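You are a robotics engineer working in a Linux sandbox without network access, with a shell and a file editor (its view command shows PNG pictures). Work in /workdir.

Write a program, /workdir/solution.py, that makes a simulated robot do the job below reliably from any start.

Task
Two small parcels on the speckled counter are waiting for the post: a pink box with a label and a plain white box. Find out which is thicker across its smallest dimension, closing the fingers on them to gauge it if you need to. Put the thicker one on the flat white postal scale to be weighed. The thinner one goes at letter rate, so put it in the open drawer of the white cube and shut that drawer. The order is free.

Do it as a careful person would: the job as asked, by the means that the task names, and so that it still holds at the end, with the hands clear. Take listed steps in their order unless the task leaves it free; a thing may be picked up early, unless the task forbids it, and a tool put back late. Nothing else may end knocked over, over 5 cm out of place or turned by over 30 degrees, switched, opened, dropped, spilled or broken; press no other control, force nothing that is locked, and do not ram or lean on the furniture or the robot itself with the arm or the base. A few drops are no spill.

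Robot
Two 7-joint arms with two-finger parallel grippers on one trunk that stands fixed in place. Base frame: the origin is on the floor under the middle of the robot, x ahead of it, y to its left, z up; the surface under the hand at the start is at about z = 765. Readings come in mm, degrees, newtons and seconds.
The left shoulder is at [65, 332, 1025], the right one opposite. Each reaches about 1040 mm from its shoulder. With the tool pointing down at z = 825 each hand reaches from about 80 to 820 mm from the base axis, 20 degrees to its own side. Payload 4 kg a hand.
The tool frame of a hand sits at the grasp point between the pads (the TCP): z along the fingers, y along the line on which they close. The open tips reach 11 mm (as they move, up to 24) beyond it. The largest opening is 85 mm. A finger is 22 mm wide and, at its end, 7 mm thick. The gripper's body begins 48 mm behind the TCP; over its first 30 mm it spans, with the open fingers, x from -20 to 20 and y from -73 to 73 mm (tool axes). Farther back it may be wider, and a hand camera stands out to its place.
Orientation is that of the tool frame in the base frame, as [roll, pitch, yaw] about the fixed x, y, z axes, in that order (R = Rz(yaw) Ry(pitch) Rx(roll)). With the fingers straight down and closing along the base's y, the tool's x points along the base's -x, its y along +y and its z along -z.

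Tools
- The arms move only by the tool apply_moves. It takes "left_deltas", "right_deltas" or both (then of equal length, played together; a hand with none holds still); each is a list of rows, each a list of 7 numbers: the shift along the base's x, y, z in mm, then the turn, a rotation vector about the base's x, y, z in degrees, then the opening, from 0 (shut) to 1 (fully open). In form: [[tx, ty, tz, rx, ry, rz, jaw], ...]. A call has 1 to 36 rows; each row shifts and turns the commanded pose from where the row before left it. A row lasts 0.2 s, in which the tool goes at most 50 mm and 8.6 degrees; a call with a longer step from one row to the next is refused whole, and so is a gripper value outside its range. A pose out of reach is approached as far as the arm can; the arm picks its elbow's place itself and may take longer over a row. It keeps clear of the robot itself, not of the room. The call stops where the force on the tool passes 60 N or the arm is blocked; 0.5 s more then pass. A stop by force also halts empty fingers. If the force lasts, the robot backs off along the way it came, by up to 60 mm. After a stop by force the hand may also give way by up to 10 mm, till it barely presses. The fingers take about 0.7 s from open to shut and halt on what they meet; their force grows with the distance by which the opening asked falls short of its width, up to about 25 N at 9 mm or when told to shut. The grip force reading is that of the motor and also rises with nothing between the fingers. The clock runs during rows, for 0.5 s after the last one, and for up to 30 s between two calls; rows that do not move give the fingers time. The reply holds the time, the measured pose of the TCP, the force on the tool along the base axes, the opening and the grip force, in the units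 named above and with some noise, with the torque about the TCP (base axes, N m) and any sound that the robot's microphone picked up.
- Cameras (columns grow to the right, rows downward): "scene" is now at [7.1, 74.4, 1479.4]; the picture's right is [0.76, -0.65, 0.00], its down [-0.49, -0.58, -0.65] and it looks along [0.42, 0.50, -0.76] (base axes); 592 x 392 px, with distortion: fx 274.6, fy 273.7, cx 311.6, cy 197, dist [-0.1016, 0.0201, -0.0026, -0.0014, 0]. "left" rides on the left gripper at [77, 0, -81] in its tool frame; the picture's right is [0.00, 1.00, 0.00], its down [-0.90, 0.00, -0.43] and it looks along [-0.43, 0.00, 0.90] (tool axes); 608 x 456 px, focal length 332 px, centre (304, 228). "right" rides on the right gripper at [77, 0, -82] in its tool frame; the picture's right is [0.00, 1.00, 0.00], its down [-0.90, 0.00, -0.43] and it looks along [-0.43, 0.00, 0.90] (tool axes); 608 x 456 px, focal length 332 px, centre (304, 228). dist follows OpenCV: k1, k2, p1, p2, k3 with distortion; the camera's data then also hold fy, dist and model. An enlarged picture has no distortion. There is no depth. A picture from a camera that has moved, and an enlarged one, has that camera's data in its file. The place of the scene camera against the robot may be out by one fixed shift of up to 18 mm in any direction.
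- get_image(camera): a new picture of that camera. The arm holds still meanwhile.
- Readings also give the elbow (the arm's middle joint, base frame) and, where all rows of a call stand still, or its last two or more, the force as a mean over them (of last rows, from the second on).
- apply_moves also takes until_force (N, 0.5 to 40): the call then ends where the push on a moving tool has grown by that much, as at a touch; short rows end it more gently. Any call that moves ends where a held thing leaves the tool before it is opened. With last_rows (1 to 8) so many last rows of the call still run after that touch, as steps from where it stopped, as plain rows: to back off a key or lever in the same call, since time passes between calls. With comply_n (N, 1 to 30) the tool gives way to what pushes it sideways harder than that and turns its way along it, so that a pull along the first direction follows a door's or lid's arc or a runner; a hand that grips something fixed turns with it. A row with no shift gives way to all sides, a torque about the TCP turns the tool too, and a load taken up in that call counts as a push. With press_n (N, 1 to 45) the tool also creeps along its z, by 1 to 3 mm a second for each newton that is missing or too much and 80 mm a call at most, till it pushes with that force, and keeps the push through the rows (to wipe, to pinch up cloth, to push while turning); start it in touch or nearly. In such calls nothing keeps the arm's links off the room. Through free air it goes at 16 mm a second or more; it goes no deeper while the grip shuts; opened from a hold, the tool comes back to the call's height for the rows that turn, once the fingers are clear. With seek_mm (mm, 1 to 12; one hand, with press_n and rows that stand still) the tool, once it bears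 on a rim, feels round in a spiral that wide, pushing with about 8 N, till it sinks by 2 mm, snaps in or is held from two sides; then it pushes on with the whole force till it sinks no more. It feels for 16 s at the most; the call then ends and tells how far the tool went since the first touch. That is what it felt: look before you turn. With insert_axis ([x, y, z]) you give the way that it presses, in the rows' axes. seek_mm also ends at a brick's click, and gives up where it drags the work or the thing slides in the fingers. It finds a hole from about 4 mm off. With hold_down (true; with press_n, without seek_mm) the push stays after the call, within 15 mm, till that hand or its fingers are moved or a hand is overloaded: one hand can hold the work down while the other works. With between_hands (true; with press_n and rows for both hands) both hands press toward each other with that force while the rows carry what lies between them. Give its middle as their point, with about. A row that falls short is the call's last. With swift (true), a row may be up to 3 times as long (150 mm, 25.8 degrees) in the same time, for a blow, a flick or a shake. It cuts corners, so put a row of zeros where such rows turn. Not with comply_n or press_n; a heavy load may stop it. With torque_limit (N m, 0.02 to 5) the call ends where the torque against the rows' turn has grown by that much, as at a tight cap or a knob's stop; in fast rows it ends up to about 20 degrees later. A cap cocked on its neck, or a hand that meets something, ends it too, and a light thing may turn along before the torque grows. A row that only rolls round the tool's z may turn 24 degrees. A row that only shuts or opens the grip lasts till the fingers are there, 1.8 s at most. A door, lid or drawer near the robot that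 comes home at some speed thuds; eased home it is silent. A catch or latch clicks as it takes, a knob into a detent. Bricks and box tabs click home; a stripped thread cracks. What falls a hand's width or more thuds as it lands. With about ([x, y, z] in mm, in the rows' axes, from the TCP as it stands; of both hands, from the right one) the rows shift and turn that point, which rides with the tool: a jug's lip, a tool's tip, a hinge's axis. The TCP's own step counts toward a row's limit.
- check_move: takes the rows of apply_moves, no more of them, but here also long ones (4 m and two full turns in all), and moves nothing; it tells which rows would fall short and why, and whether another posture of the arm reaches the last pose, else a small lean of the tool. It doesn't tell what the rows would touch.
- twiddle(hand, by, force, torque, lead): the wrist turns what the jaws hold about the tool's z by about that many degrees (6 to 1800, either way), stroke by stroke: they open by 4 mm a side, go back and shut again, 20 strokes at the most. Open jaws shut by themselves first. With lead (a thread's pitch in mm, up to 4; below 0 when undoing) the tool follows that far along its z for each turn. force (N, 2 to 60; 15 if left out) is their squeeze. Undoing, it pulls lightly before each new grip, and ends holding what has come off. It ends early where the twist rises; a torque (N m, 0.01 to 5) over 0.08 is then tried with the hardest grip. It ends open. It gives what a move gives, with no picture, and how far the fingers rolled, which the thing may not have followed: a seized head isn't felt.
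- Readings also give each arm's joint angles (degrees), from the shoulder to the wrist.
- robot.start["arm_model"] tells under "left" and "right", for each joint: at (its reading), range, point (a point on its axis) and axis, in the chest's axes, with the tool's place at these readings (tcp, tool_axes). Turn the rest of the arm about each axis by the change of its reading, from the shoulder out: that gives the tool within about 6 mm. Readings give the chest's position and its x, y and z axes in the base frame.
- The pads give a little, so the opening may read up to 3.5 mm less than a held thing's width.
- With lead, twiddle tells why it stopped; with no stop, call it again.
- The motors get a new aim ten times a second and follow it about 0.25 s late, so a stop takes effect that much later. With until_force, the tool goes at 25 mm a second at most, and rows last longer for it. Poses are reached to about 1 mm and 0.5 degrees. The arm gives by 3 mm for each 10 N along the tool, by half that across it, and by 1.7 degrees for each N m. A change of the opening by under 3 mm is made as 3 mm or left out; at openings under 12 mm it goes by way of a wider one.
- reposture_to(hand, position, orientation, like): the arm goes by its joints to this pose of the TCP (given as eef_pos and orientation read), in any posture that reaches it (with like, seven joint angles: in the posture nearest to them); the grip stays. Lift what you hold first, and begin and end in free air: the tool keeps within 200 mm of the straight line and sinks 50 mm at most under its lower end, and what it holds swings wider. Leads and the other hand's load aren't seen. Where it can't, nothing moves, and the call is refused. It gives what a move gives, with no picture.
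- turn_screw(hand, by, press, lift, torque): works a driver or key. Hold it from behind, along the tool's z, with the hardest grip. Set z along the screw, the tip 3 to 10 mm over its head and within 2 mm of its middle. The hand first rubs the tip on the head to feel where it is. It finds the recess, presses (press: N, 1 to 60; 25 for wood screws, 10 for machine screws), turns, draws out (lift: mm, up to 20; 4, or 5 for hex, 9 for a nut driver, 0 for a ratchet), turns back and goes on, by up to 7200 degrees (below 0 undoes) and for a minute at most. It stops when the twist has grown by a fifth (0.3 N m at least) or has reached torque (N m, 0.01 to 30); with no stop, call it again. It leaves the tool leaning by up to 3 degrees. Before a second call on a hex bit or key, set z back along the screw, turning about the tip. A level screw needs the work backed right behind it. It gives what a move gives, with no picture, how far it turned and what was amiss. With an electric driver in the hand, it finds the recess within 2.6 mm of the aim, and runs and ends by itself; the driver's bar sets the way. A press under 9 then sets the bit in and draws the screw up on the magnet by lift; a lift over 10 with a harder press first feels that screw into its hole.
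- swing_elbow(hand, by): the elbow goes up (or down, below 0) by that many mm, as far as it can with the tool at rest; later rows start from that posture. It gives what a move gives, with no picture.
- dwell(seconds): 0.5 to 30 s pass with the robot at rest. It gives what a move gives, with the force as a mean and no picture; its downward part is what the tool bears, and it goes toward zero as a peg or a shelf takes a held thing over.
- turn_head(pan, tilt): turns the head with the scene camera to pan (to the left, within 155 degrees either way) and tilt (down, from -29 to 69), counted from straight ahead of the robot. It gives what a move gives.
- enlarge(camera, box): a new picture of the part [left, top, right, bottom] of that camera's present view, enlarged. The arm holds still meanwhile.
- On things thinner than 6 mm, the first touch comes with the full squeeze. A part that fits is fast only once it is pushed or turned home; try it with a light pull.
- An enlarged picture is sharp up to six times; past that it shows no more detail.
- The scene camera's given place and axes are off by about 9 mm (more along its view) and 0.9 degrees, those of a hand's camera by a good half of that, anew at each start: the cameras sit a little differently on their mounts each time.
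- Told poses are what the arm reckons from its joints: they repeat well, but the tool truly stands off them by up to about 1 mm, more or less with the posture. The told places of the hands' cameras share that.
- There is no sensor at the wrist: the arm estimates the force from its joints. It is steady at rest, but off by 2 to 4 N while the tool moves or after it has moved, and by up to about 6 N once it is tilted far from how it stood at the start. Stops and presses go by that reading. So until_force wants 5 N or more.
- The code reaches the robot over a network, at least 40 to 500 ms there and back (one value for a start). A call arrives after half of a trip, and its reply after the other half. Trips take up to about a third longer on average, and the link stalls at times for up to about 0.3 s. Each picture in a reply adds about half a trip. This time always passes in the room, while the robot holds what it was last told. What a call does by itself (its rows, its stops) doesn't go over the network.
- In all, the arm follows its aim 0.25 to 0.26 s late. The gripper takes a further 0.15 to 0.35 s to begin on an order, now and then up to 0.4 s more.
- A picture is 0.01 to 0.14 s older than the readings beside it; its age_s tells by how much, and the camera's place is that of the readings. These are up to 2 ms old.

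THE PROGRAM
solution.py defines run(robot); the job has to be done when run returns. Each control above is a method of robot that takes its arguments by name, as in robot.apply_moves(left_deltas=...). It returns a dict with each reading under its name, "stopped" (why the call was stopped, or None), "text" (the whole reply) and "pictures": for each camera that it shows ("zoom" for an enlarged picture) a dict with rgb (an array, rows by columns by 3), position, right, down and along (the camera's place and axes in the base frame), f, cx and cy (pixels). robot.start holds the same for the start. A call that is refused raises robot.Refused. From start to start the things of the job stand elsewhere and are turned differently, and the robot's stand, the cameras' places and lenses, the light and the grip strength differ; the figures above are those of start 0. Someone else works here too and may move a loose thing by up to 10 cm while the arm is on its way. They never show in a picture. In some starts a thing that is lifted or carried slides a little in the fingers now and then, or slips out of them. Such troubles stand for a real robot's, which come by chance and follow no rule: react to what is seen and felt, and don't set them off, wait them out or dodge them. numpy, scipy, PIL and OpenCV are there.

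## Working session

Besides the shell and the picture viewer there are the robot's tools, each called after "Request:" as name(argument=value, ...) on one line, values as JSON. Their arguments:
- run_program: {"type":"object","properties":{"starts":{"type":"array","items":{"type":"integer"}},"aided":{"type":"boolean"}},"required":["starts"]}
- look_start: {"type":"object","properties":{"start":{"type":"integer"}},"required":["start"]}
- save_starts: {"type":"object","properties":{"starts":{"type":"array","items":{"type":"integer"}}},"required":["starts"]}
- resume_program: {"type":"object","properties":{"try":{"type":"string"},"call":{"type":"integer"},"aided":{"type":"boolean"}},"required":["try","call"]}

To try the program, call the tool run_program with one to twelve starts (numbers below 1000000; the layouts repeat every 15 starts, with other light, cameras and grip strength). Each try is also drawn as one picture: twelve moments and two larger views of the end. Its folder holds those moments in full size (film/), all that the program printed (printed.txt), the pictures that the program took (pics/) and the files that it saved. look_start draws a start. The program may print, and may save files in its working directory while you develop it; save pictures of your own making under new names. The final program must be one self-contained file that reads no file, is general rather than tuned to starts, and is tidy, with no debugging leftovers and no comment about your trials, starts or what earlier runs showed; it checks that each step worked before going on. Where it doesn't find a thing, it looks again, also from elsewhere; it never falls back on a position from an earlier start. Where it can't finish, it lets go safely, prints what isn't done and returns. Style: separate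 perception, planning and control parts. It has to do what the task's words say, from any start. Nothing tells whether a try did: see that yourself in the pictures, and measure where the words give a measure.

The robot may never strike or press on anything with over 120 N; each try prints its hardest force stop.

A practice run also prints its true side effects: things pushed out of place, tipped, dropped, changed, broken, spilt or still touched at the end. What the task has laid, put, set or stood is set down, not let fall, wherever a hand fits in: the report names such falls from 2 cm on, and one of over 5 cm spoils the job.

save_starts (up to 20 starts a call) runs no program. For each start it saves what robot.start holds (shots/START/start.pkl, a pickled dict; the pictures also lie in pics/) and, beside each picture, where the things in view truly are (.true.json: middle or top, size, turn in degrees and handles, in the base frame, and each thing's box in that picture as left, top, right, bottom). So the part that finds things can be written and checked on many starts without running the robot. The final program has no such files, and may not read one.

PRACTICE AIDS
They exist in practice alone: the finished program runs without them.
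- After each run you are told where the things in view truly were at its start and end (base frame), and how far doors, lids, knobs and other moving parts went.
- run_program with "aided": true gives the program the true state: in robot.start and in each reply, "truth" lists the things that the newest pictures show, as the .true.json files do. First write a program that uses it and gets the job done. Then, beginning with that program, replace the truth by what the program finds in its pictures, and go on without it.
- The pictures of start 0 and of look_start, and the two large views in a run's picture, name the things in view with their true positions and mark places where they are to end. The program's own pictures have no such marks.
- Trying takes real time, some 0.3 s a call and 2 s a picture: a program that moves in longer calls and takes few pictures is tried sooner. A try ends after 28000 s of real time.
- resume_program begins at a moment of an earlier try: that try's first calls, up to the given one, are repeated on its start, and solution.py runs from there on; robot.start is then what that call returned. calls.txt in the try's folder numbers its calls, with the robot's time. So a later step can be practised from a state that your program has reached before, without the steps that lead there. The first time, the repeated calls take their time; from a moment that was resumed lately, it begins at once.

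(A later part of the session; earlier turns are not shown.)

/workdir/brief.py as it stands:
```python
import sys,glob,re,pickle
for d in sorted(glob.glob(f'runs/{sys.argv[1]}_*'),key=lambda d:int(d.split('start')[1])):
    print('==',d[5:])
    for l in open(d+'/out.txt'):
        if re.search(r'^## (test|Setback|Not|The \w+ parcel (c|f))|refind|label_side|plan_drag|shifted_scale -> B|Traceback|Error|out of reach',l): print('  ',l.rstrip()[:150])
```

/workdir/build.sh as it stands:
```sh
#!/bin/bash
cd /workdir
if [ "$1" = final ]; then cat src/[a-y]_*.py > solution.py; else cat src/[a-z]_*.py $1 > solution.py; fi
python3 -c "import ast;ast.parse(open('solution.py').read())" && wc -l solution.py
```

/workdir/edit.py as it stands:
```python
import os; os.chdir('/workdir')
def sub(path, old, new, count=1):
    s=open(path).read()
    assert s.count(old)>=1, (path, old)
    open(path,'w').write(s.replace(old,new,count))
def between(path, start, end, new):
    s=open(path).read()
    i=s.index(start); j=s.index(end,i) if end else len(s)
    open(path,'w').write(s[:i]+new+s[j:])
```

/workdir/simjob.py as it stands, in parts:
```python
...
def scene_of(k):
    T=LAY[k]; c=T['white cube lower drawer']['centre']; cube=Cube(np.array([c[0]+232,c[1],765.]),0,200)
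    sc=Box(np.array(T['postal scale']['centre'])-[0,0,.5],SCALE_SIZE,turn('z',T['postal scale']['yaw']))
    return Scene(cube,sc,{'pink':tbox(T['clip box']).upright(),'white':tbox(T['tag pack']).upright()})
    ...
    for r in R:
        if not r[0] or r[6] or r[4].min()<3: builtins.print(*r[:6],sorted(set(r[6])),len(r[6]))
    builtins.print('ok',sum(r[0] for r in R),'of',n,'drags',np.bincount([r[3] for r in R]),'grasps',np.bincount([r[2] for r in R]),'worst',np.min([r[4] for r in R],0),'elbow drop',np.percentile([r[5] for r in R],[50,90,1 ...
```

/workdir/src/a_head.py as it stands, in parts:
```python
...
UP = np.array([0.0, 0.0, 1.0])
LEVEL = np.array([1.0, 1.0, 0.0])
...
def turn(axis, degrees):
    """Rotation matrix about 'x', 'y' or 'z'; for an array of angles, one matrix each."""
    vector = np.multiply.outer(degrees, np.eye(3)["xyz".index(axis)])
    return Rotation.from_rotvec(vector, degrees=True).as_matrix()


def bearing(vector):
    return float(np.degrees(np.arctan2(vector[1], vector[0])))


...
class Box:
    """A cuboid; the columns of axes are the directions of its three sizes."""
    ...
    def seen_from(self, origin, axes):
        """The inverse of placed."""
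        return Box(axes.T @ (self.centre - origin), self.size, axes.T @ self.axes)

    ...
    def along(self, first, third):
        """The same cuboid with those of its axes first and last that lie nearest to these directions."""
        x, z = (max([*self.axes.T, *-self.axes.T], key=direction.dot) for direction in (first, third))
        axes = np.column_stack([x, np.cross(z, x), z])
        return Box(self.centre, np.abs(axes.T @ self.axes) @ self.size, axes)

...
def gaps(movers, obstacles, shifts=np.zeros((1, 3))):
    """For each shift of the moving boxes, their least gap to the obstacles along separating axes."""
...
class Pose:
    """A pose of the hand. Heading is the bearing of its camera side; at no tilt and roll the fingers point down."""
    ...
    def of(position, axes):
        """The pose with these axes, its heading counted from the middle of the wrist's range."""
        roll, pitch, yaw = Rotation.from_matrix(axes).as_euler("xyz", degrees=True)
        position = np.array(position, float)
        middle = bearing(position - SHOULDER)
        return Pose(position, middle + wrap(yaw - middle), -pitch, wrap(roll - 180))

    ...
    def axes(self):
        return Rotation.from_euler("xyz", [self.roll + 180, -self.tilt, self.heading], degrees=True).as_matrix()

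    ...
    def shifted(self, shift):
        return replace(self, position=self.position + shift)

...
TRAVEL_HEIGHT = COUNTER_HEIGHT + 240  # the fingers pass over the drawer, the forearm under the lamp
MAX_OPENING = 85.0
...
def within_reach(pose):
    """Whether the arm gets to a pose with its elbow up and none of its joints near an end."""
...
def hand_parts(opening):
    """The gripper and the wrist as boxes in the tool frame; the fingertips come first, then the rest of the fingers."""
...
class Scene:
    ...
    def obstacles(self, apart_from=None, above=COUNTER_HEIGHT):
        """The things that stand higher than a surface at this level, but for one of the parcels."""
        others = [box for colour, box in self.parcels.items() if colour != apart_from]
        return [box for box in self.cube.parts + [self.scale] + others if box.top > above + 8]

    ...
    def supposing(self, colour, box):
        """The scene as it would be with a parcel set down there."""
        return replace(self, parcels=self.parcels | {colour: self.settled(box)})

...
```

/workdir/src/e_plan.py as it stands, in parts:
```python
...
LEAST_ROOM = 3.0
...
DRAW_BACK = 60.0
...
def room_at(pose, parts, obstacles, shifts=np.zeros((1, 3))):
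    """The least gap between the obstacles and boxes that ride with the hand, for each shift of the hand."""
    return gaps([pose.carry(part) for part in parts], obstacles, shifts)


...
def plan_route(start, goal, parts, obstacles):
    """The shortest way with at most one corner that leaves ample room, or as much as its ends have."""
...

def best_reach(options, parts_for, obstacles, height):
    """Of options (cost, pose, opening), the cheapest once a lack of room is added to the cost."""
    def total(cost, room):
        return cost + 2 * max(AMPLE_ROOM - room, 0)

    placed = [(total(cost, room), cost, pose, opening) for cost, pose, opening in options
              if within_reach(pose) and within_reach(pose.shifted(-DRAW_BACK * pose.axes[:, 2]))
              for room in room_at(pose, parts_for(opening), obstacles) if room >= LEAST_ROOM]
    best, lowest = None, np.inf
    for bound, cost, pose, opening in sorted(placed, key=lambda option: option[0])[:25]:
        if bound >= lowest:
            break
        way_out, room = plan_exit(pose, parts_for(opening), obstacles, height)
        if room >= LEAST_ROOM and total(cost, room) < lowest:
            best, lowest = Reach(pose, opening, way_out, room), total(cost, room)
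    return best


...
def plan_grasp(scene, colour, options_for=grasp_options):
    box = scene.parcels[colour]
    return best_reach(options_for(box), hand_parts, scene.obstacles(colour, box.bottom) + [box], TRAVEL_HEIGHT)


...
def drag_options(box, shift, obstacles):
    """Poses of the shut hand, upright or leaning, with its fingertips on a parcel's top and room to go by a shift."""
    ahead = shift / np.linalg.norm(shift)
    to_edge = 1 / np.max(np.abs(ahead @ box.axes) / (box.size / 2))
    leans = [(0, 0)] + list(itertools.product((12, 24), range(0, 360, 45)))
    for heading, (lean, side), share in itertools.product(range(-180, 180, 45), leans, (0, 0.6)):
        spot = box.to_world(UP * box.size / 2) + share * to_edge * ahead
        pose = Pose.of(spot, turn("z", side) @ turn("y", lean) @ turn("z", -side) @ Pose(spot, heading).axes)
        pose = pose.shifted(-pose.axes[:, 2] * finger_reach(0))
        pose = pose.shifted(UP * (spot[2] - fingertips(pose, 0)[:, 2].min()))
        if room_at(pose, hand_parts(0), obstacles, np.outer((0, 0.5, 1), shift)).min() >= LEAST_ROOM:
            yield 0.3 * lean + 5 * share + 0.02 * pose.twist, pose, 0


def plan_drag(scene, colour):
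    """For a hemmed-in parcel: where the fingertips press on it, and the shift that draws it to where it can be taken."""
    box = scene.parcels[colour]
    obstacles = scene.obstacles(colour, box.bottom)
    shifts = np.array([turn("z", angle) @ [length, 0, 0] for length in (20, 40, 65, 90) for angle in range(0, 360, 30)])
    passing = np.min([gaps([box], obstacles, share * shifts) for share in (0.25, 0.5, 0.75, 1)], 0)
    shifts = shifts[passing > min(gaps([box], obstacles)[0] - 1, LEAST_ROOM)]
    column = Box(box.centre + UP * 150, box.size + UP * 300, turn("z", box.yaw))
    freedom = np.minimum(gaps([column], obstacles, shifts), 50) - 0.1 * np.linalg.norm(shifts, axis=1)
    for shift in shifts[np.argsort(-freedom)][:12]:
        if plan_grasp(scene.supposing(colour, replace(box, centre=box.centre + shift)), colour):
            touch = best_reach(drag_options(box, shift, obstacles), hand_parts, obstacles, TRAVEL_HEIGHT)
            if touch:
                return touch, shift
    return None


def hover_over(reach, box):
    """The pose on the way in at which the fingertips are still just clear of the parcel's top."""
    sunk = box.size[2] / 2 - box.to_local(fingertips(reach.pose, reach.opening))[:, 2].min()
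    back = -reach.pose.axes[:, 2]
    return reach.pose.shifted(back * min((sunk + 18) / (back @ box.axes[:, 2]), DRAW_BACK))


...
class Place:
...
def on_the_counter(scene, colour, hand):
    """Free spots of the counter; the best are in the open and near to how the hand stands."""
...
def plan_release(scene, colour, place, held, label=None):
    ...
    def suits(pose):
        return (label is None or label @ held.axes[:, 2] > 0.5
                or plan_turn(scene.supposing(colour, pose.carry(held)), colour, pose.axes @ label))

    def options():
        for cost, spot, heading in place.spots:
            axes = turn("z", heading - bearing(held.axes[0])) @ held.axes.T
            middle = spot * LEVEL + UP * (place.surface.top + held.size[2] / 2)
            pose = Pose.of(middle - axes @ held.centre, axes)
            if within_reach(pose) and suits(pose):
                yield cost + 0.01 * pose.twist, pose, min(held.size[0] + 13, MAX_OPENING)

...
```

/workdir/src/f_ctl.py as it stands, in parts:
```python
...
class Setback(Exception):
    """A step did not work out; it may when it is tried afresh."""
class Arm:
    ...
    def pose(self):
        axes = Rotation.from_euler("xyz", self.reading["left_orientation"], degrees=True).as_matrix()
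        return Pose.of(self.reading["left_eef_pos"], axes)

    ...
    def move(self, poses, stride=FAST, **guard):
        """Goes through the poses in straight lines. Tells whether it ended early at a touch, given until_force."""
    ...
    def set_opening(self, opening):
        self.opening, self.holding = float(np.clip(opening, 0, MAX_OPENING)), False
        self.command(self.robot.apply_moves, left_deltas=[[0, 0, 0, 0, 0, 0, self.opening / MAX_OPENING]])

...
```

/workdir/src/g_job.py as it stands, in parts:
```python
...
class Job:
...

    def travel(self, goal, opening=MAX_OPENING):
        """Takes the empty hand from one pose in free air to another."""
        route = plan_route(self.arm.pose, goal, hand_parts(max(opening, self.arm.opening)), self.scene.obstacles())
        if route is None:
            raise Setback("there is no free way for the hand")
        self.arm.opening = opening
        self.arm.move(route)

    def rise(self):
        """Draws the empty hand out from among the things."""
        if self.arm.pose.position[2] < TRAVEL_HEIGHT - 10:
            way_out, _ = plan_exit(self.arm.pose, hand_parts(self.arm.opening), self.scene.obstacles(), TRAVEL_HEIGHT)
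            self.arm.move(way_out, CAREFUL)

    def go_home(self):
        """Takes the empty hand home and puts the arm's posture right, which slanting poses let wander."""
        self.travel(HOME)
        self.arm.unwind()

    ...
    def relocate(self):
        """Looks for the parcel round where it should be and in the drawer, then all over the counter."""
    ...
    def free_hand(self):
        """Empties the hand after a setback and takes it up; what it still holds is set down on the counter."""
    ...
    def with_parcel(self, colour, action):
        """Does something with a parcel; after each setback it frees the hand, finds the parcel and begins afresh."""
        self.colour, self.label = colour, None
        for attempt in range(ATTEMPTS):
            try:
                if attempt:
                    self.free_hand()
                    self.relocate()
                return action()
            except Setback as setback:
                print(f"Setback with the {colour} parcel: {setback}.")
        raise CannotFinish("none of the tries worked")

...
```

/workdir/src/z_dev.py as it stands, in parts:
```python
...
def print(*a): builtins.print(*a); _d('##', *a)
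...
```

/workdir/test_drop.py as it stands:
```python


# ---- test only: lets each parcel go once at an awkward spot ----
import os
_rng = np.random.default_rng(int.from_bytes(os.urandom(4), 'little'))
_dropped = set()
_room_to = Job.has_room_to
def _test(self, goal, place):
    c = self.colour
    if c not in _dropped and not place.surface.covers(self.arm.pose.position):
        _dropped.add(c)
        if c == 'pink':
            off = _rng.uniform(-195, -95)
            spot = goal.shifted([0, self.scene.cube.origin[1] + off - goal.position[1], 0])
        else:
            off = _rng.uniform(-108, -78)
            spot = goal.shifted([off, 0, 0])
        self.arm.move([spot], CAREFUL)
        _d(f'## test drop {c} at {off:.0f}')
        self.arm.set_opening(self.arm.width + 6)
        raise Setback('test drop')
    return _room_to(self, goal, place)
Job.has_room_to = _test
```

```bash
cd /workdir && python3 - <<'EOF'
from edit import *
between('src/g_job.py','    def travel(self','    def rise(self','''    def travel(self, goal, opening=MAX_OPENING):
        """Takes the empty hand from one pose in free air to another, with the narrower of the two openings."""
        if opening < self.arm.opening:
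            self.arm.set_opening(opening)
        route = plan_route(self.arm.pose, goal, hand_parts(self.arm.opening), self.scene.obstacles())
        if route is None:
            raise Setback("there is no free way for the hand")
        self.arm.move(route)
        if opening > self.arm.opening:
            self.arm.set_opening(opening)

''')
sub('src/g_job.py','''                    self.free_hand()
                    self.relocate()
''','''                    self.free_hand()
                    self.go_home()
                    self.relocate()
''')
sub('src/g_job.py','''"""Takes the empty hand home and puts the arm's posture right, which slanting poses let wander."""''','''"""Takes the empty hand home and puts the arm's posture right, which wanders as the hand turns and slants."""''')
EOF
sed -i 's/r\[4\].min()<3/r[4][[0,1,2,3,4,6]].min()<3/' simjob.py
export OMP_NUM_THREADS=1 OPENBLAS_NUM_THREADS=1 MALLOC_TRIM_THRESHOLD_=1000000000 MALLOC_MMAP_THRESHOLD_=1000000000
time python3 simjob.py in 90 | cut -c1-260
```

```text
True 4 xy=[-222.  -41.] face=1 yaw=63 up=-0 6 0 [105.  56.  96.  13. 110.   1.  26.] 275 ['e this, it cannot be set down on the counter.'] 1
True 10 xy=[-227. -102.] face=2 yaw=75 up=0 3 1 [ 97.  63.  73.   2. 105.  25.  53.] 232 [] 0
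False 47 xy=[-275. -109.] face=1 yaw=-89 up=-0 0 1 [121.  87. 159.  48. 166.  33.  93.] 97 [' into its place and could not be laid afresh.'] 1
False 54 xy=[-325.  -35.] face=0 yaw=-173 up=1 0 1 [117.  79. 159.  41. 165.  26.  94.] 137 [' into its place and could not be laid afresh.'] 1
False 59 xy=[-322.   20.] face=0 yaw=-10 up=-1 0 1 [121.  87. 159.  48. 166.  33.  93.] 97 [' into its place and could not be laid afresh.'] 1
True 64 xy=[-326.  -76.] face=1 yaw=-172 up=0 6 1 [104.  56.  94.  13. 110.   1.  23.] 276 ['e this, it cannot be set down on the counter.'] 1
True 80 xy=[-330.  -33.] face=1 yaw=7 up=0 5 1 [104.  50.  93.  12. 123.   1.  17.] 313 ['e this, it cannot be set down on the counter.', 'nk parcel: there is no free way for the hand.'] 2
ok 87 of 90 drags [39 51] grasps [ 3 30  0  5 48  2  2] worst [57. 49. 46.  2. 68.  0.  7.] elbow drop [226. 276. 330.] t 25
real	5m37.148s
user	11m4.304s
sys	0m2.088s
```

```bash
cd /workdir && python3 - <<'EOF'
from edit import *
between('src/e_plan.py','def plan_drag(','def hover_over','''def plan_drag(scene, colour):
    """For a hemmed-in parcel: where the fingertips press on it, and a shift that draws it into the open."""
    def frees(shift):
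        return plan_grasp(scene.supposing(colour, replace(box, centre=box.centre + shift)), colour)

    box = scene.parcels[colour]
    obstacles = scene.obstacles(colour, box.bottom)
    shifts = np.array([turn("z", angle) @ [length, 0, 0] for length in (20, 40, 65, 90) for angle in range(0, 360, 30)])
    passing = np.min([gaps([box], obstacles, share * shifts) for share in (0.25, 0.5, 0.75, 1)], 0)
    shifts = shifts[passing > min(gaps([box], obstacles)[0] - 1, LEAST_ROOM)]
    column = Box(box.centre + UP * 150, box.size + UP * 300, turn("z", box.yaw))
    openness = np.minimum(gaps([column], obstacles, shifts), 50) - 0.1 * np.linalg.norm(shifts, axis=1)
    shifts = shifts[np.argsort(-openness)][:16]
    for shift in itertools.chain(filter(frees, shifts), shifts):
        touch = best_reach(drag_options(box, shift, obstacles), hand_parts, obstacles, TRAVEL_HEIGHT)
        if touch:
            return touch, shift
    return None


''')
sub('src/e_plan.py','itertools.product((12, 24), range(0, 360, 45))','itertools.product((6, 14, 24), range(0, 360, 45))')
EOF
export OMP_NUM_THREADS=1 OPENBLAS_NUM_THREADS=1 MALLOC_TRIM_THRESHOLD_=1000000000 MALLOC_MMAP_THRESHOLD_=1000000000
dd(){ awk '{k=$0; sub(/^[a-z_]+ /,"",k); if(k!=p) print; p=k}'; }; for s in 47 54 59; do python3 simjob.py in $s v | tail -1 | cut -c1-300; done;  python3 simjob.py in 80 v | dd | grep -v "^travel.* -\?0\. *-\?0\.\]" | head -50
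```

```text
(True, '47 xy=[-275. -109.] face=1 yaw=-89 up=-0', 4, 2, array([103.,  52.,  76.,  20., 103.,   0.,  10.]), 308, ['l: there is no room for the fingers round it.'], 21)
(True, '54 xy=[-325.  -35.] face=0 yaw=-173 up=1', 1, 1, array([117.,  75., 158.,  41., 162.,  26.,  94.]), 158, [], 2)
(True, '59 xy=[-322.   20.] face=0 yaw=-10 up=-1', 4, 1, array([ 78.,  59.,  88.,  24., 104.,  13.,  28.]), 253, [], 7)
let_go [ 400.  380. 1100.] [90. -0. -0.] [ -8.   4.   0.  92.  -0.  84. -81.]
travel [ 299.  662. 1005.] [90. 12. -0.] [-32.  10.  20. 105.   5.  56. -42.]
travel [ 299.  717. 1005.] [90.  8.  0.] [-40.  18.  21.  95.  -2.  62. -30.]
travel [ 271.  745. 1005.] [180.   4.   4.] [ -41.   30.   34.   79.  -13.   81. -105.]
approach [268. 742. 890.] [180.   4.   4.] [ -42.   36.   32.   92.  -17.   64. -101.]
_touch [267. 741. 874.] [180.   4.   4.] [ -43.   37.   31.   93.  -18.   61. -101.]
drag_free [307. 741. 874.] [180.   4.   4.] [ -40.   39.   31.   89.  -19.   63. -105.]
rise [ 311.  745. 1005.] [180.   4.   4.] [ -39.   32.   34.   75.  -15.   84. -108.]
travel [ 299.  662. 1005.] [90. 12. -0.] [-28.  10.  25. 105.   4.  56. -40.]
travel [ 299.  717. 1005.] [90.  8.  0.] [-36.  18.  25.  95.  -4.  62. -28.]
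approach [305. 739. 886.] [97.  0.  0.] [-44.  33.  24.  95. -15.  55. -24.]
feel_along [305. 739. 830.] [97.  0.  0.] [-45.  38.  22.  98. -18.  47. -22.]
pick_up [305. 739. 855.] [97.  0.  0.] [-45.  36.  23.  97. -17.  51. -22.]
feel_along [ 305.  739. 1005.] [97.  0.  0.] [-42.  26.  26.  83. -11.  74. -27.]
carry [400. 480. 854.] [100.   0.   0.] [-12.  25.  16. 117. -10.  40. -66.]
set_down [400. 480. 827.] [100.   0.   0.] [-13.  28.  15. 119. -12.  35. -64.]
_touch [400. 480. 809.] [100.   0.   0.] [-14.  30.  14. 120. -13.  31. -63.]
rise [ 400.  480. 1005.] [100.   0.   0.] [ -9.  11.  19. 102.  -4.  67. -72.]
travel [ 408.  434. 1005.] [100.  38.  -0.] [  10.   18.   -3.  106.   37.   76. -128.]
approach [408. 434. 854.] [100.  38.   0.] [  12.   34.   -1.  117.   45.   55. -147.]
feel_along [402. 471. 807.] [100.  38.   0.] [   9.   40.    3.  120.   52.   46. -152.]
pick_up [408. 436. 852.] [100.  38.   0.] [  11.   35.   -1.  117.   45.   55. -147.]
free_hand [408. 436. 765.] [100.  38.   0.] [  14.   47.    3.  118.   51.   44. -158.]
rise [ 414.  400. 1005.] [100.  38.   0.] [  13.   20.   -5.  103.   35.   79. -132.]
travel [ 414.  400. 1005.] [100.  38.  -0.] [  13.   20.   -5.  103.   35.   79. -132.]
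approach [414. 400. 854.] [100.  38.   0.] [  15.   35.   -3.  114.   42.   59. -149.]
feel_along [408. 436. 807.] [100.  38.   0.] [  12.   41.    1.  118.   48.   49. -153.]
pick_up [414. 401. 852.] [100.  38.   0.] [  15.   36.   -3.  114.   42.   58. -149.]
carry [416. 420. 864.] [ 20. -52.   0.] [-34.  65. -40.  67.  19. 108. -26.]
set_down [385. 409. 830.] [ 20. -52.  -0.] [-36.  66. -40.  77.  19. 100. -27.]
_touch [385. 409. 819.] [ 20. -52.  -0.] [-36.  67. -39.  76.  20.  99. -27.]
rise [465. 425. 865.] [ 20. -52.   0.] [-29.  71. -39.  52.  20. 116. -24.]
travel [ 390.  359. 1005.] [-70. -38.  -0.] [  3.  24. -24. 100.  34.  90.  32.]
approach [390. 360. 871.] [-70. -38.  -0.] [  6.  37. -21. 109.  40.  73.  19.]
feel_along [377. 394. 824.] [-70. -38.  -0.] [  4.  41. -18. 115.  45.  64.  15.]
pick_up [389. 361. 869.] [-70. -38.  -0.] [  6.  37. -21. 109.  40.  72.  19.]
carry [549. 221. 833.] [-80.  52.   0.] [-52.  71. -64. 101.  13.  34.  84.]
set_down [555. 188. 799.] [-80.  52.   0.] [-47.  75. -62. 102.  14.  28.  83.]
_touch [555. 188. 788.] [-80.  52.   0.] [-47.  76. -61. 102.  15.  27.  84.]
rise [ 547.  235. 1005.] [-80.  52.   0.] [-57.  56. -76.  95.   4.  51.  76.]
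approach [557. 174. 818.] [-80.   0.  -0.] [ -2.  48. -34.  88.  31.  54.  38.]
feel_along [558. 174. 787.] [-80.   0.  -0.] [ -2.  51. -33.  89.  33.  50.  37.]
pick_up [557. 174. 832.] [-80.   0.  -0.] [ -3.  47. -35.  87.  31.  56.  39.]
carry [329. 428. 832.] [90.  0. -0.] [-13.  20.  10. 133.  -7.  27. -62.]
bring [329. 428. 991.] [90.  0. -0.] [ -9.   1.  12. 117.  -0.  62. -69.]
bring [329. 693. 990.] [90. -0. -0.] [-37.  23.  24.  90. -10.  69. -27.]
set_down [329. 717. 826.] [90.  0.  0.] [-42.  38.  20. 100. -17.  46. -20.]
_touch [329. 717. 808.] [90.  0.  0.] [-43.  40.  19. 100. -18.  43. -19.]
rise [ 329.  693. 1005.] [90.  0.  0.] [-37.  22.  25.  88. -10.  72. -27.]
(True, '80 xy=[-330.  -33.] face=1 yaw=7 up=0', 5, 1, array([104.,  50.,  93.,  12., 123.,   1.,  17.]), 313, ['e this, it cannot be set down on the counter.'], 12)
```

```bash
cd /workdir && python3 - <<'EOF'
from edit import *
sub('src/e_plan.py','''def best_reach(''','''def approachable(pose):
    return within_reach(pose) and within_reach(pose.shifted(-DRAW_BACK * pose.axes[:, 2]))


def best_reach(''')
sub('src/e_plan.py','''for cost, pose, opening in options
              if within_reach(pose) and within_reach(pose.shifted(-DRAW_BACK * pose.axes[:, 2]))
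''','''for cost, pose, opening in options if approachable(pose)
''')
sub('src/e_plan.py','if within_reach(pose) and suits(pose):','if approachable(pose) and suits(pose):')
sub('test_drop.py','''        else:
            off''','''            if _rng.random() < .4: spot = replace(spot, heading=spot.heading - _rng.uniform(50, 90), position=spot.position - [20, 0, 0])
        else:
            off''')
sub('test_drop.py','off = _rng.uniform(-195, -95)','off = _rng.uniform(-165, -110)')
sub('test_drop.py',"if c not in _dropped and","if c == 'pink' and c not in _dropped and")
EOF
export OMP_NUM_THREADS=1 OPENBLAS_NUM_THREADS=1 MALLOC_TRIM_THRESHOLD_=1000000000 MALLOC_MMAP_THRESHOLD_=1000000000
for s in 4 64 80; do python3 simjob.py in $s v | tail -1 | cut -c1-300; done; ./build.sh test_drop.py
```

```text
(True, '4 xy=[-222.  -41.] face=1 yaw=63 up=-0', 6, 0, array([105.,  56.,  96.,  13., 110.,   1.,  26.]), 275, ['e this, it cannot be set down on the counter.'], 24)
(True, '64 xy=[-326.  -76.] face=1 yaw=-172 up=0', 6, 1, array([104.,  56.,  94.,  13., 110.,   1.,  23.]), 276, ['e this, it cannot be set down on the counter.'], 23)
(True, '80 xy=[-330.  -33.] face=1 yaw=7 up=0', 4, 1, array([104.,  50.,  94.,  12., 123.,   1.,  23.]), 313, [], 11)
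1657 solution.py
```

Request:
run_program(starts=[0,2,7,12,4,10], aided=true)

```text
start 0: the program ran to its end; ended at 361 s after 173 calls; force stops 0; side effects: none; picture: runs/012_start0/film.png
truly, at the start (base frame, mm): tag pack middle [632.0, 198.0, 815.0], turned 122.0 degrees; postal scale pan top [710.0, 429.0, 783.0], turned 0.0 degrees; clip box middle [458.0, 324.0, 777.0], turned 116.0 degrees; white cube lower drawer compartment top [481.0, 822.0, 786.0], turned -90.0 degrees; white cube lower drawer middle [463.0, 822.0, 835.0], slid to 200.0 (shut 0.0, open 225.0); white backdrop board middle [490.0, -154.0, 767.0], turned 3.0 degrees
truly, at the end (base frame, mm): tag pack middle [709.0, 429.0, 833.0], turned 90.0 degrees; white cube lower drawer middle [663.0, 822.0, 835.0], slid to 0.0 (shut 0.0, open 225.0); sewing machine start button middle [557.0, -710.0, 950.0], slid to -0.0 (shut 0.0, open 3.0); postal scale middle [710.0, 411.0, 774.0], turned 0.0 degrees
truly, parts that move: white cube lower drawer slides from 0 (shut) to 225 (open) mm: 200 at the start, -0 to 200 on the way, 0 at the end; postal scale tare button slides from 0 (shut) to 2 (open) mm: -0 at the start, -0 to -0 on the way, -0 at the end; white cube upper drawer slides from 0 (shut) to 225 (open) mm: 0 at the start, 0 to 0 on the way, 0 at the end; white desk upper corner drawer slides from 0 (shut) to 268 (open) mm: 0 at the start, 0 to 0 on the way, 0 at the end; white desk lower corner drawer slides from 0 (shut) to 268 (open) mm: 0 at the start, 0 to 0 on the way, 0 at the end; sewing machine start button slides from 0 (shut) to 3 (open) mm: -0 at the start, -0 to -0 on the way, -0 at the end
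Thickness: pink 24 mm, white 49 mm.
Setback with the pink parcel: it slipped out of the fingers.
The pink parcel is in the drawer.
The drawer is shut.
The white parcel is on the scale.

start 2: the program ran to its end; ended at 422 s after 189 calls; force stops 0; side effects: none; picture: runs/012_start2/film.png
truly, at the start (base frame, mm): tag pack middle [393.0, 274.0, 815.0], turned -56.0 degrees; postal scale pan top [660.0, 362.0, 783.0], turned 0.0 degrees; clip box middle [628.0, 533.0, 777.0], turned -115.0 degrees; white cube lower drawer compartment top [431.0, 822.0, 786.0], turned -90.0 degrees; white cube lower drawer middle [413.0, 822.0, 835.0], slid to 200.0 (shut 0.0, open 225.0); white cube upper drawer middle [613.0, 822.0, 995.0], slid to 0.0 (shut 0.0, open 225.0); beaded wooden stand middle [630.0, 810.0, 1179.0], turned 0.0 degrees; postal scale middle [660.0, 344.0, 774.0], turned 0.0 degrees; label printer middle [615.0, 835.0, 1276.0], turned -55.0 degrees
truly, at the end (base frame, mm): tag pack middle [660.0, 363.0, 833.0], turned -90.0 degrees; white cube lower drawer middle [613.0, 822.0, 835.0], slid to 0.0 (shut 0.0, open 225.0); sewing machine start button middle [507.0, -710.0, 950.0], slid to -0.0 (shut 0.0, open 3.0); white backdrop board middle [440.0, -221.0, 767.0], turned 3.0 degrees; postal scale middle [660.0, 344.0, 774.0], turned 0.0 degrees
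truly, parts that move: white cube lower drawer slides from 0 (shut) to 225 (open) mm: 200 at the start, -0 to 200 on the way, 0 at the end; white cube upper drawer slides from 0 (shut) to 225 (open) mm: 0 at the start, 0 to 0 on the way, 0 at the end; postal scale tare button slides from 0 (shut) to 2 (open) mm: -0 at the start, -0 to -0 on the way, -0 at the end; white desk upper corner drawer slides from 0 (shut) to 268 (open) mm: 0 at the start, 0 to 0 on the way, 0 at the end; white desk lower corner drawer slides from 0 (shut) to 268 (open) mm: 0 at the start, 0 to 0 on the way, 0 at the end; sewing machine start button slides from 0 (shut) to 3 (open) mm: -0 at the start, -0 to -0 on the way, -0 at the end
Thickness: pink 24 mm, white 48 mm.
Setback with the pink parcel: test drop.
Setback with the pink parcel: it is not where it was.
The pink parcel is in the drawer.
The drawer is shut.
The white parcel is on the scale.

start 7: the program ran to its end; ended at 429 s after 174 calls; force stops 0; side effects: none; picture: runs/012_start7/film.png
truly, at the start (base frame, mm): tag pack middle [378.0, 268.0, 815.0], turned -95.0 degrees; postal scale pan top [610.0, 344.0, 783.0], turned 0.0 degrees; clip box middle [351.0, 383.0, 777.0], turned 92.0 degrees; white cube lower drawer compartment top [381.0, 822.0, 786.0], turned -90.0 degrees; white cube lower drawer middle [363.0, 822.0, 835.0], slid to 200.0 (shut 0.0, open 225.0); beaded wooden stand middle [580.0, 810.0, 1179.0], turned 0.0 degrees; white backdrop board middle [390.0, -239.0, 767.0], turned 3.0 degrees; white cube upper drawer middle [563.0, 822.0, 995.0], slid to 0.0 (shut 0.0, open 225.0); label printer middle [565.0, 835.0, 1276.0], turned -55.0 degrees; white cube middle [595.0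, 822.0, 938.0], turned -90.0 degrees
truly, at the end (base frame, mm): tag pack middle [611.0, 344.0, 833.0], turned -90.0 degrees; white cube lower drawer middle [563.0, 822.0, 835.0], slid to 0.0 (shut 0.0, open 225.0); sewing machine start button middle [457.0, -710.0, 950.0], slid to -0.0 (shut 0.0, open 3.0); postal scale middle [610.0, 326.0, 774.0], turned 0.0 degrees; white backdrop board middle [390.0, -239.0, 767.0], turned 3.0 degrees; label printer print button middle [561.0, 740.0, 1272.0], slid to -0.0 (shut 0.0, open 3.0); sewing machine needle bar middle [506.0, -725.0, 899.0], slid to 0.3 (shut 0.0, open 20.0); postal scale tare button middle [665.0, 240.0, 784.0], slid to -0.0 (shut 0.0, open 2.0); sewing machine presser foot middle [521.0, -725.0, 877.0], slid to 0.1 (shut 0.0, open 12.0)
truly, parts that move: white cube lower drawer slides from 0 (shut) to 225 (open) mm: 200 at the start, -0 to 200 on the way, 0 at the end; white cube upper drawer slides from 0 (shut) to 225 (open) mm: 0 at the start, 0 to 0 on the way, 0 at the end; postal scale tare button slides from 0 (shut) to 2 (open) mm: -0 at the start, -0 to -0 on the way, -0 at the end; white desk upper corner drawer slides from 0 (shut) to 268 (open) mm: 0 at the start, 0 to 0 on the way, 0 at the end; white desk lower corner drawer slides from 0 (shut) to 268 (open) mm: 0 at the start, 0 to 0 on the way, 0 at the end; sewing machine needle bar slides from 0 (shut) to 20 (open) mm: 0.3 at the start, 0.3 to 0.3 on the way, 0.3 at the end; sewing machine presser foot slides from 0 (shut) to 12 (open) mm: 0.1 at the start, 0.1 to 0.1 on the way, 0.1 at the end; sewing machine start button slides from 0 (shut) to 3 (open) mm: -0 at the start, -0 to -0 on the way, -0 at the end
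Thickness: pink 24 mm, white 49 mm.
Setback with the pink parcel: test drop.
The pink parcel is in the drawer.
The drawer is shut.
The white parcel is on the scale.

start 12: the program ran to its end; ended at 530 s after 220 calls; force stops 0; side effects: none; picture: runs/012_start12/film.png
truly, at the start (base frame, mm): tag pack middle [345.0, 62.0, 815.0], turned -144.0 degrees; postal scale pan top [660.0, 216.0, 783.0], turned 0.0 degrees; clip box middle [399.0, 384.0, 777.0], turned -123.0 degrees; white cube lower drawer compartment top [431.0, 822.0, 786.0], turned -90.0 degrees; white cube lower drawer middle [413.0, 822.0, 835.0], slid to 200.0 (shut 0.0, open 225.0); beaded wooden stand middle [630.0, 810.0, 1179.0], turned 0.0 degrees; postal scale middle [660.0, 198.0, 774.0], turned 0.0 degrees; white cube upper drawer middle [613.0, 822.0, 995.0], slid to 0.0 (shut 0.0, open 225.0); postal scale tare button middle [715.0, 112.0, 784.0], slid to -0.0 (shut 0.0, open 2.0)
truly, at the end (base frame, mm): tag pack middle [660.0, 216.0, 833.0], turned -90.0 degrees; white cube lower drawer middle [613.0, 822.0, 835.0], slid to 0.0 (shut 0.0, open 225.0); white backdrop board middle [440.0, -367.0, 767.0], turned 3.0 degrees; sewing machine start button middle [507.0, -710.0, 950.0], slid to -0.0 (shut 0.0, open 3.0)
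truly, parts that move: white cube lower drawer slides from 0 (shut) to 225 (open) mm: 200 at the start, -0 to 200 on the way, 0 at the end; white cube upper drawer slides from 0 (shut) to 225 (open) mm: 0 at the start, 0 to 0 on the way, 0 at the end; postal scale tare button slides from 0 (shut) to 2 (open) mm: -0 at the start, -0 to -0 on the way, -0 at the end; white desk upper corner drawer slides from 0 (shut) to 268 (open) mm: 0 at the start, 0 to 0 on the way, 0 at the end; white desk lower corner drawer slides from 0 (shut) to 268 (open) mm: 0 at the start, 0 to 0 on the way, 0 at the end; sewing machine start button slides from 0 (shut) to 3 (open) mm: -0 at the start, -0 to -0 on the way, -0 at the end
Thickness: pink 24 mm, white 48 mm.
Setback with the pink parcel: test drop.
Setback with the pink parcel: it is not where it was.
The pink parcel is in the drawer.
The drawer is shut.
The white parcel is on the scale.

start 4: the program ran to its end; ended at 523 s after 238 calls; force stops 0; side effects: none; picture: runs/012_start4/film.png
truly, at the start (base frame, mm): tag pack middle [423.0, 147.0, 815.0], turned -113.0 degrees; postal scale pan top [610.0, 348.0, 783.0], turned 0.0 degrees; clip box middle [384.0, 372.0, 777.0], turned -128.0 degrees; white cube lower drawer compartment top [431.0, 772.0, 786.0], turned -90.0 degrees; white cube lower drawer middle [413.0, 772.0, 835.0], slid to 200.0 (shut 0.0, open 225.0); white backdrop board middle [390.0, -235.0, 767.0], turned 3.0 degrees; scrunchie middle [180.0, 650.0, 738.0], turned 52.0 degrees; white cube upper drawer middle [613.0, 772.0, 995.0], slid to 0.0 (shut 0.0, open 225.0); beaded wooden stand middle [630.0, 760.0, 1179.0], turned 0.0 degrees; postal scale middle [610.0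, 330.0, 774.0], turned 0.0 degrees; scrunchie middle [180.0, 750.0, 738.0], turned 1.0 degrees
truly, at the end (base frame, mm): tag pack middle [610.0, 348.0, 833.0], turned -90.0 degrees; white cube lower drawer middle [613.0, 772.0, 835.0], slid to 0.0 (shut 0.0, open 225.0); postal scale middle [610.0, 330.0, 774.0], turned 0.0 degrees; white backdrop board middle [390.0, -235.0, 767.0], turned 3.0 degrees; postal scale tare button middle [665.0, 244.0, 784.0], slid to -0.0 (shut 0.0, open 2.0)
truly, parts that move: white cube lower drawer slides from 0 (shut) to 225 (open) mm: 200 at the start, -0 to 200 on the way, 0 at the end; white cube upper drawer slides from 0 (shut) to 225 (open) mm: 0 at the start, 0 to 0 on the way, 0 at the end; postal scale tare button slides from 0 (shut) to 2 (open) mm: -0 at the start, -0 to -0 on the way, -0 at the end; white desk upper corner drawer slides from 0 (shut) to 268 (open) mm: 0 at the start, 0 to 0 on the way, 0 at the end; white desk lower corner drawer slides from 0 (shut) to 268 (open) mm: 0 at the start, 0 to 0 on the way, 0 at the end; sewing machine start button slides from 0 (shut) to 3 (open) mm: -0 at the start, -0 to -0 on the way, -0 at the end
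Thickness: pink 24 mm, white 48 mm.
Setback with the pink parcel: test drop.
Setback with the pink parcel: held like this, it cannot be set down on the counter.
Setback with the pink parcel: it slipped out of the fingers.
The pink parcel is in the drawer.
The drawer is shut.
The white parcel is on the scale.

start 10: the program ran to its end; ended at 794 s after 314 calls; force stops 0; side effects: none; picture: runs/012_start10/film.png
truly, at the start (base frame, mm): tag pack middle [412.0, 332.0, 815.0], turned -167.0 degrees; postal scale pan top [610.0, 545.0, 783.0], turned 0.0 degrees; clip box middle [310.0, 400.0, 777.0], turned 70.0 degrees; white cube lower drawer compartment top [381.0, 822.0, 786.0], turned -90.0 degrees; white cube lower drawer middle [363.0, 822.0, 835.0], slid to 200.0 (shut 0.0, open 225.0); white backdrop board middle [390.0, -38.0, 767.0], turned 3.0 degrees; label printer print button middle [561.0, 740.0, 1272.0], slid to -0.0 (shut 0.0, open 3.0); beaded wooden stand middle [580.0, 810.0, 1179.0], turned 0.0 degrees; white cube upper drawer middle [563.0, 822.0, 995.0], slid to 0.0 (shut 0.0, open 225.0); label printer middle [565.0, 835.0, 1276.0], turned -55.0 degrees; postal scale middle [610.0, 527.0, 774.0], turned 0.0 degrees; label printer lid middle [564.0, 834.0, 1331.0], turned to -0.0 degrees (shut 0.0, open 80.0); postal scale tare button middle [665.0, 441.0, 784.0], slid to -0.0 (shut 0.0, open 2.0)
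truly, at the end (base frame, mm): tag pack middle [610.0, 544.0, 833.0], turned -90.0 degrees; white cube lower drawer middle [563.0, 822.0, 835.0], slid to 0.0 (shut 0.0, open 225.0); sewing machine start button middle [457.0, -710.0, 950.0], slid to -0.0 (shut 0.0, open 3.0); postal scale middle [610.0, 527.0, 774.0], turned 0.0 degrees; postal scale tare button middle [665.0, 441.0, 784.0], slid to -0.0 (shut 0.0, open 2.0); sewing machine needle bar middle [506.0, -725.0, 899.0], slid to 0.3 (shut 0.0, open 20.0); label printer print button middle [561.0, 742.0, 1272.0], slid to -0.0 (shut 0.0, open 3.0); sewing machine presser foot middle [521.0, -725.0, 877.0], slid to 0.1 (shut 0.0, open 12.0)
truly, parts that move: white cube lower drawer slides from 0 (shut) to 225 (open) mm: 200 at the start, -0 to 200 on the way, 0 at the end; label printer print button slides from 0 (shut) to 3 (open) mm: -0 at the start, -0 to -0 on the way, -0 at the end; white cube upper drawer slides from 0 (shut) to 225 (open) mm: 0 at the start, 0 to 0 on the way, 0 at the end; label printer lid turns from 0 (shut) to 80 (open) degrees: -0 at the start, -0 to -0 on the way, -0 at the end; postal scale tare button slides from 0 (shut) to 2 (open) mm: -0 at the start, -0 to -0 on the way, -0 at the end; white desk upper corner drawer slides from 0 (shut) to 268 (open) mm: 0 at the start, 0 to 0 on the way, 0 at the end; white desk lower corner drawer slides from 0 (shut) to 268 (open) mm: 0 at the start, 0 to 0 on the way, 0 at the end; sewing machine start button slides from 0 (shut) to 3 (open) mm: -0 at the start, -0 to -0 on the way, -0 at the end
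Thickness: pink 24 mm, white 48 mm.
Setback with the pink parcel: test drop.
Setback with the pink parcel: it slipped out of the fingers.
Setback with the pink parcel: it is not where it was.
Setback with the pink parcel: it slipped out of the fingers.
Setback with the pink parcel: it slipped out of the fingers.
The pink parcel is in the drawer.
The drawer is shut.
The white parcel is on the scale.
```

```bash
cd /workdir && python3 brief.py 012 | cut -c1-135 | grep -v "label_side" ; grep -n "held like this" -B12 -A12 runs/012_start4/out.txt | cut -c1-200 | grep -v set_opening
```

```text
== 012_start0
   ## Setback with the pink parcel: it slipped out of the fingers.
     refind_parcel -> Box([418.8 521.9 776.2] [60.3 90.  23.6] yaw=157 tilt=0) t=2.9 s=0.86
     refind_parcel -> Box([438.1 520.4 776.3] [60.3 90.  23.6] yaw=-170 tilt=0) t=2.8 s=0.88
     refind_parcel -> Box([437.5 413.  809.1] [23.6 60.3 90. ] yaw=100 tilt=0) t=2.8 s=0.84
     refind_parcel -> Box([478.2 367.8 776.4] [60.3 90.  23.6] yaw=10 tilt=0) t=2.9 s=0.91
== 012_start2
   ## test drop pink at -121
   ## Setback with the pink parcel: test drop.
     refind_parcel -> Box([379.5 783.6 798.5] [60.4 89.3 23.5] yaw=180 tilt=0) t=3.0 s=0.86
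     refind_parcel -> Box([439.3 519.8 776.2] [60.4 89.3 23.5] yaw=9 tilt=0) t=2.9 s=0.90
     refind_parcel -> Box([431.5 450.4 807.6] [23.5 60.4 89.3] yaw=121 tilt=0) t=2.9 s=0.80
   ## Setback with the pink parcel: it is not where it was.
     refind_parcel -> Box([431.7 450.4 808. ] [23.5 60.4 89.3] yaw=120 tilt=0) t=2.7 s=0.77
     refind_parcel -> Box([441.9 466.3 776.1] [60.4 89.3 23.5] yaw=11 tilt=0) t=2.7 s=0.92
== 012_start4
   ## test drop pink at -135
   ## Setback with the pink parcel: test drop.
     refind_parcel -> Box([357.4 728.7 798.1] [60.3 89.  24. ] yaw=3 tilt=0) t=3.0 s=0.89
     plan_drag -> [Reach(Pose([357.4 728.7 834.1] [90. -0.  0.]) open=0 room=14.0 out=[[357.0, 729.0, 894.0], [357.0, 729.0, 1005.0]]),
     refind_parcel -> Box([368.1 744.9 798.8] [60.3 89.  24. ] yaw=5 tilt=0) t=2.9 s=0.87
     refind_parcel -> Box([399.3 482.3 777.2] [60.3 89.  24. ] yaw=30 tilt=0) t=2.8 s=0.87
     refind_parcel -> Box([349.  449.3 809.9] [24.  60.3 89. ] yaw=141 tilt=0) t=2.7 s=0.74
   ## Setback with the pink parcel: held like this, it cannot be set down on the counter.
     refind_parcel -> Box([383.6 423.8 810.3] [24.  60.3 89. ] yaw=141 tilt=0) t=2.7 s=0.76
     refind_parcel -> Box([447.7 469.9 777.3] [60.3 89.  24. ] yaw=29 tilt=0) t=2.8 s=0.90
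   ## Setback with the pink parcel: it slipped out of the fingers.
     refind_parcel -> Box([381.9 548.9 778.5] [60.3 89.  24. ] yaw=-0 tilt=0) t=2.8 s=0.90
== 012_start7
   ## test drop pink at -141
   ## Setback with the pink parcel: test drop.
     refind_parcel -> Box([327.6 800.1 797.7] [60.4 89.9 24.2] yaw=-2 tilt=0) t=2.8 s=0.89
     refind_parcel -> Box([402.1 515.2 776.3] [60.4 89.9 24.2] yaw=30 tilt=0) t=2.9 s=0.86
     refind_parcel -> Box([306.4 489.2 809.4] [24.2 60.4 89.9] yaw=140 tilt=0) t=2.8 s=0.78
     refind_parcel -> Box([409.6 471.2 776.3] [60.4 89.9 24.2] yaw=31 tilt=0) t=2.8 s=0.84
== 012_start10
   ## test drop pink at -114
   ## Setback with the pink parcel: test drop.
     refind_parcel -> Box([280.1 729.1 799.4] [60.  88.9 23.8] yaw=95 tilt=0) t=2.9 s=0.82
     plan_drag -> [Reach(Pose([292.8 749.9 836.9] [90.2 -4.2  4.3]) open=0 room=7.9 out=[[297.0, 754.0, 897.0], [297.0, 754.0, 917.0], 
     refind_parcel -> Box([306.9 776.4 798.6] [60.  88.9 23.8] yaw=93 tilt=0) t=2.9 s=0.83
   ## Setback with the pink parcel: it slipped out of the fingers.
     refind_parcel -> Box([319.7 571.8 776.5] [60.  88.9 23.8] yaw=50 tilt=0) t=2.9 s=0.87
     refind_parcel -> Box([400.9 519.6 776.7] [60.  88.9 23.8] yaw=50 tilt=0) t=3.0 s=0.86
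   ## Setback with the pink parcel: it is not where it was.
     refind_parcel -> Box([331.4 588.7 776.1] [60.  88.9 23.8] yaw=51 tilt=0) t=2.7 s=0.87
     refind_parcel -> Box([334.9 512.1 810.3] [23.8 60.  88.9] yaw=160 tilt=0) t=2.6 s=0.84
     refind_parcel -> Box([319.7 519.2 810.3] [23.8 60.  88.9] yaw=150 tilt=0) t=2.7 s=0.78
     refind_parcel -> Box([561.8 263.7 776.8] [60.  88.9 23.8] yaw=-172 tilt=0) t=2.8 s=0.95
   ## Setback with the pink parcel: it slipped out of the fingers.
     refind_parcel -> Box([554.7 278.1 776.6] [60.  88.9 23.8] yaw=22 tilt=0) t=2.9 s=0.91
   ## Setback with the pink parcel: it slipped out of the fingers.
     refind_parcel -> Box([527.4 333.6 777.5] [60.  88.9 23.8] yaw=74 tilt=0) t=2.8 s=0.90
== 012_start12
   ## test drop pink at -129
   ## Setback with the pink parcel: test drop.
     refind_parcel -> Box([340.2 800.2 797.3] [60.  88.9 23.7] yaw=61 tilt=0) t=2.9 s=0.93
     plan_drag -> [Reach(Pose([370.7 800.2 833.2] [90. -0.  0.]) open=0 room=14.0 out=[[371.0, 800.0, 893.0], [371.0, 800.0, 1005.0]]),
     refind_parcel -> Box([358.4 800.7 797.3] [60.  88.9 23.7] yaw=61 tilt=0) t=2.9 s=0.90
   ## Setback with the pink parcel: it is not where it was.
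     refind_parcel -> Box([352.5 892.2 797.3] [60.  88.9 23.7] yaw=60 tilt=0) t=3.2 s=0.80
     plan_drag -> [Reach(Pose([352.5 882.4 835.6] [90. 24.  0.]) open=0 room=14.0 out=[[353.0, 858.0, 890.0], [353.0, 858.0, 1005.0]]),
     refind_parcel -> Box([363.9 879.5 797.1] [60.  88.9 23.7] yaw=60 tilt=0) t=3.0 s=0.90
     refind_parcel -> Box([400.7 518.8 775.4] [60.  88.9 23.7] yaw=50 tilt=0) t=2.8 s=0.85
     refind_parcel -> Box([346.  489.2 809.2] [23.7 60.  88.9] yaw=141 tilt=0) t=2.8 s=0.82
     refind_parcel -> Box([474.5 451.4 776.1] [60.  88.9 23.7] yaw=30 tilt=0) t=2.8 s=0.89
558-115 pick_up/approach/move 254.7 [391.1, 415.5, 864.7] [180.  45. -39.] q [ -3  46 -14  94  30  86  14] F [2.0, -1.9, -2.2] w 85.1 0.0  
559-116 pic 30 approach
560-  track_parcel -> Box([349.2 450.  809.9] [24.  60.3 89. ] yaw=140 tilt=0) t=0.1 s=0.66
561-117 pick_up/feel_along/move 258.3 [359.0, 442.5, 821.2] [180.  45. -39.] q [ -5  48 -13 102  33  75  11] F [1.5, 1.0, -2.8] w 85.1 0.0  
566-122 turn_label_up/pick_up/move 265.4 [392.5, 415.0, 866.2] [180.  45. -39.] q [ -3  46 -14  94  30  85  14] F [0.0, -0.2, -3.1] w 59.1 11.7  
567-123 pic 31 check_held
568-  track_held -> Box([-0.2 -1.4 17. ] [60.3 24.  89. ] yaw=90 tilt=40) t=0.4 s=0.52
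569-  plan_release -> None t=0.1 
570:## Setback with the pink parcel: held like this, it cannot be set down on the counter.
571-  plan_release -> None t=0.1 
572-124 with_parcel/free_hand/move 269.1 [392.7, 414.9, 821.2] [180.  45. -39.] q [ -2  51 -13  94  31  80  12] F [0.8, 0.1, 0.1] w 59.1 12.7 stopped in row 11 (left hand): the force on the tool chang
574-126 let_go/rise/move 273.9 [426.0, 388.0, 1005.3] [180.  45. -39.] q [  0  38 -14  77  27 107  22] F [1.9, 0.8, -2.7] w 75.6 0.0  
575-127 go_home/travel/move 279.1 [399.1, 379.6, 1099.9] [-180.    0.   90.] q [ -5   4   4  92   0  84 -81] F [0.9, -1.3, -1.2] w 75.6 0.0  
577-129 with_parcel/go_home/unwind 281.4 [400.0, 380.4, 1099.8] [-180.    0.   90.] q [ -5   4   4  92   0  84 -81] F [1.5, -1.1, -0.7] w 85.1 0.0  
578-130 views_from/travel/move 282.8 [389.5, 453.2, 1005.1] [180.   0.  80.] q [-17   9   5 105  -1  66 -58] F [-1.1, -1.0, -1.4] w 85.1 0.0  
579-131 pic 32 views_from
580-132 views_from/travel/move 286.4 [414.1, 422.8, 1005.2] [-180.   -0.   -0.] q [-19  10  -6 103   1  66  14] F [0.4, 0.4, -2.0] w 85.1 0.0  
581-133 pic 33 views_from
582-134 views_from/travel/move 290.0 [389.6, 394.1, 1005.6] [180.   0. -80.] q [-25   7 -15 107   2  66  88] F [0.0, 1.7, -2.0] w 85.1 0.1  
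```

```bash
cd /workdir && export OMP_NUM_THREADS=1 OPENBLAS_NUM_THREADS=1; python3 - <<'EOF'
from simjob import *
S=scene_of(4); b=Box(np.array([349.2,450,809.9]),np.array([24,60.3,89.]),turn('z',140)); S.parcels['pink']=b
hand=Pose(np.array([359.,442.5,821.2]),-39,-45)
held=b.along(hand.axes[:,1],UP).seen_from(hand.position,hand.axes)
for sw in (0,5,-5):
    h=replace(held,axes=turn('y',sw)@held.axes); a,c,_=h.axes.T; h=h.along(a,-c*np.sign(c[2]))
    place=on_the_counter(S,'pink',hand); n=0; print(len(place.spots))
    for cost,spot,heading in place.spots:
        axes=turn("z", heading - bearing(h.axes[0])) @ h.axes.T
        pose=Pose.of(spot*LEVEL+UP*(765+h.size[2]/2)-axes@h.centre,axes)
        if approachable(pose):
            n+=1
            if n%8==1 and n<60: print(sw,round(cost),pose.position,pose.angles,room_at(pose,hand_parts(73)+[h],S.obstacles('pink')))
    print(n)
EOF
```

```text
375
0 11 [435.  490.2 789.3] [-60.   45.   -1.4] [-38.6]
3
375
5 2 [395.5 489.2 790.3] [-60.   40.   -1.3] [-21.2]
5 12 [442.5 409.9 790.3] [-100.    40.    -1.3] [-54.1]
16
375
-5 11 [438.6 492.3 788.3] [-80.   50.   -1.6] [-61.7]
1
```

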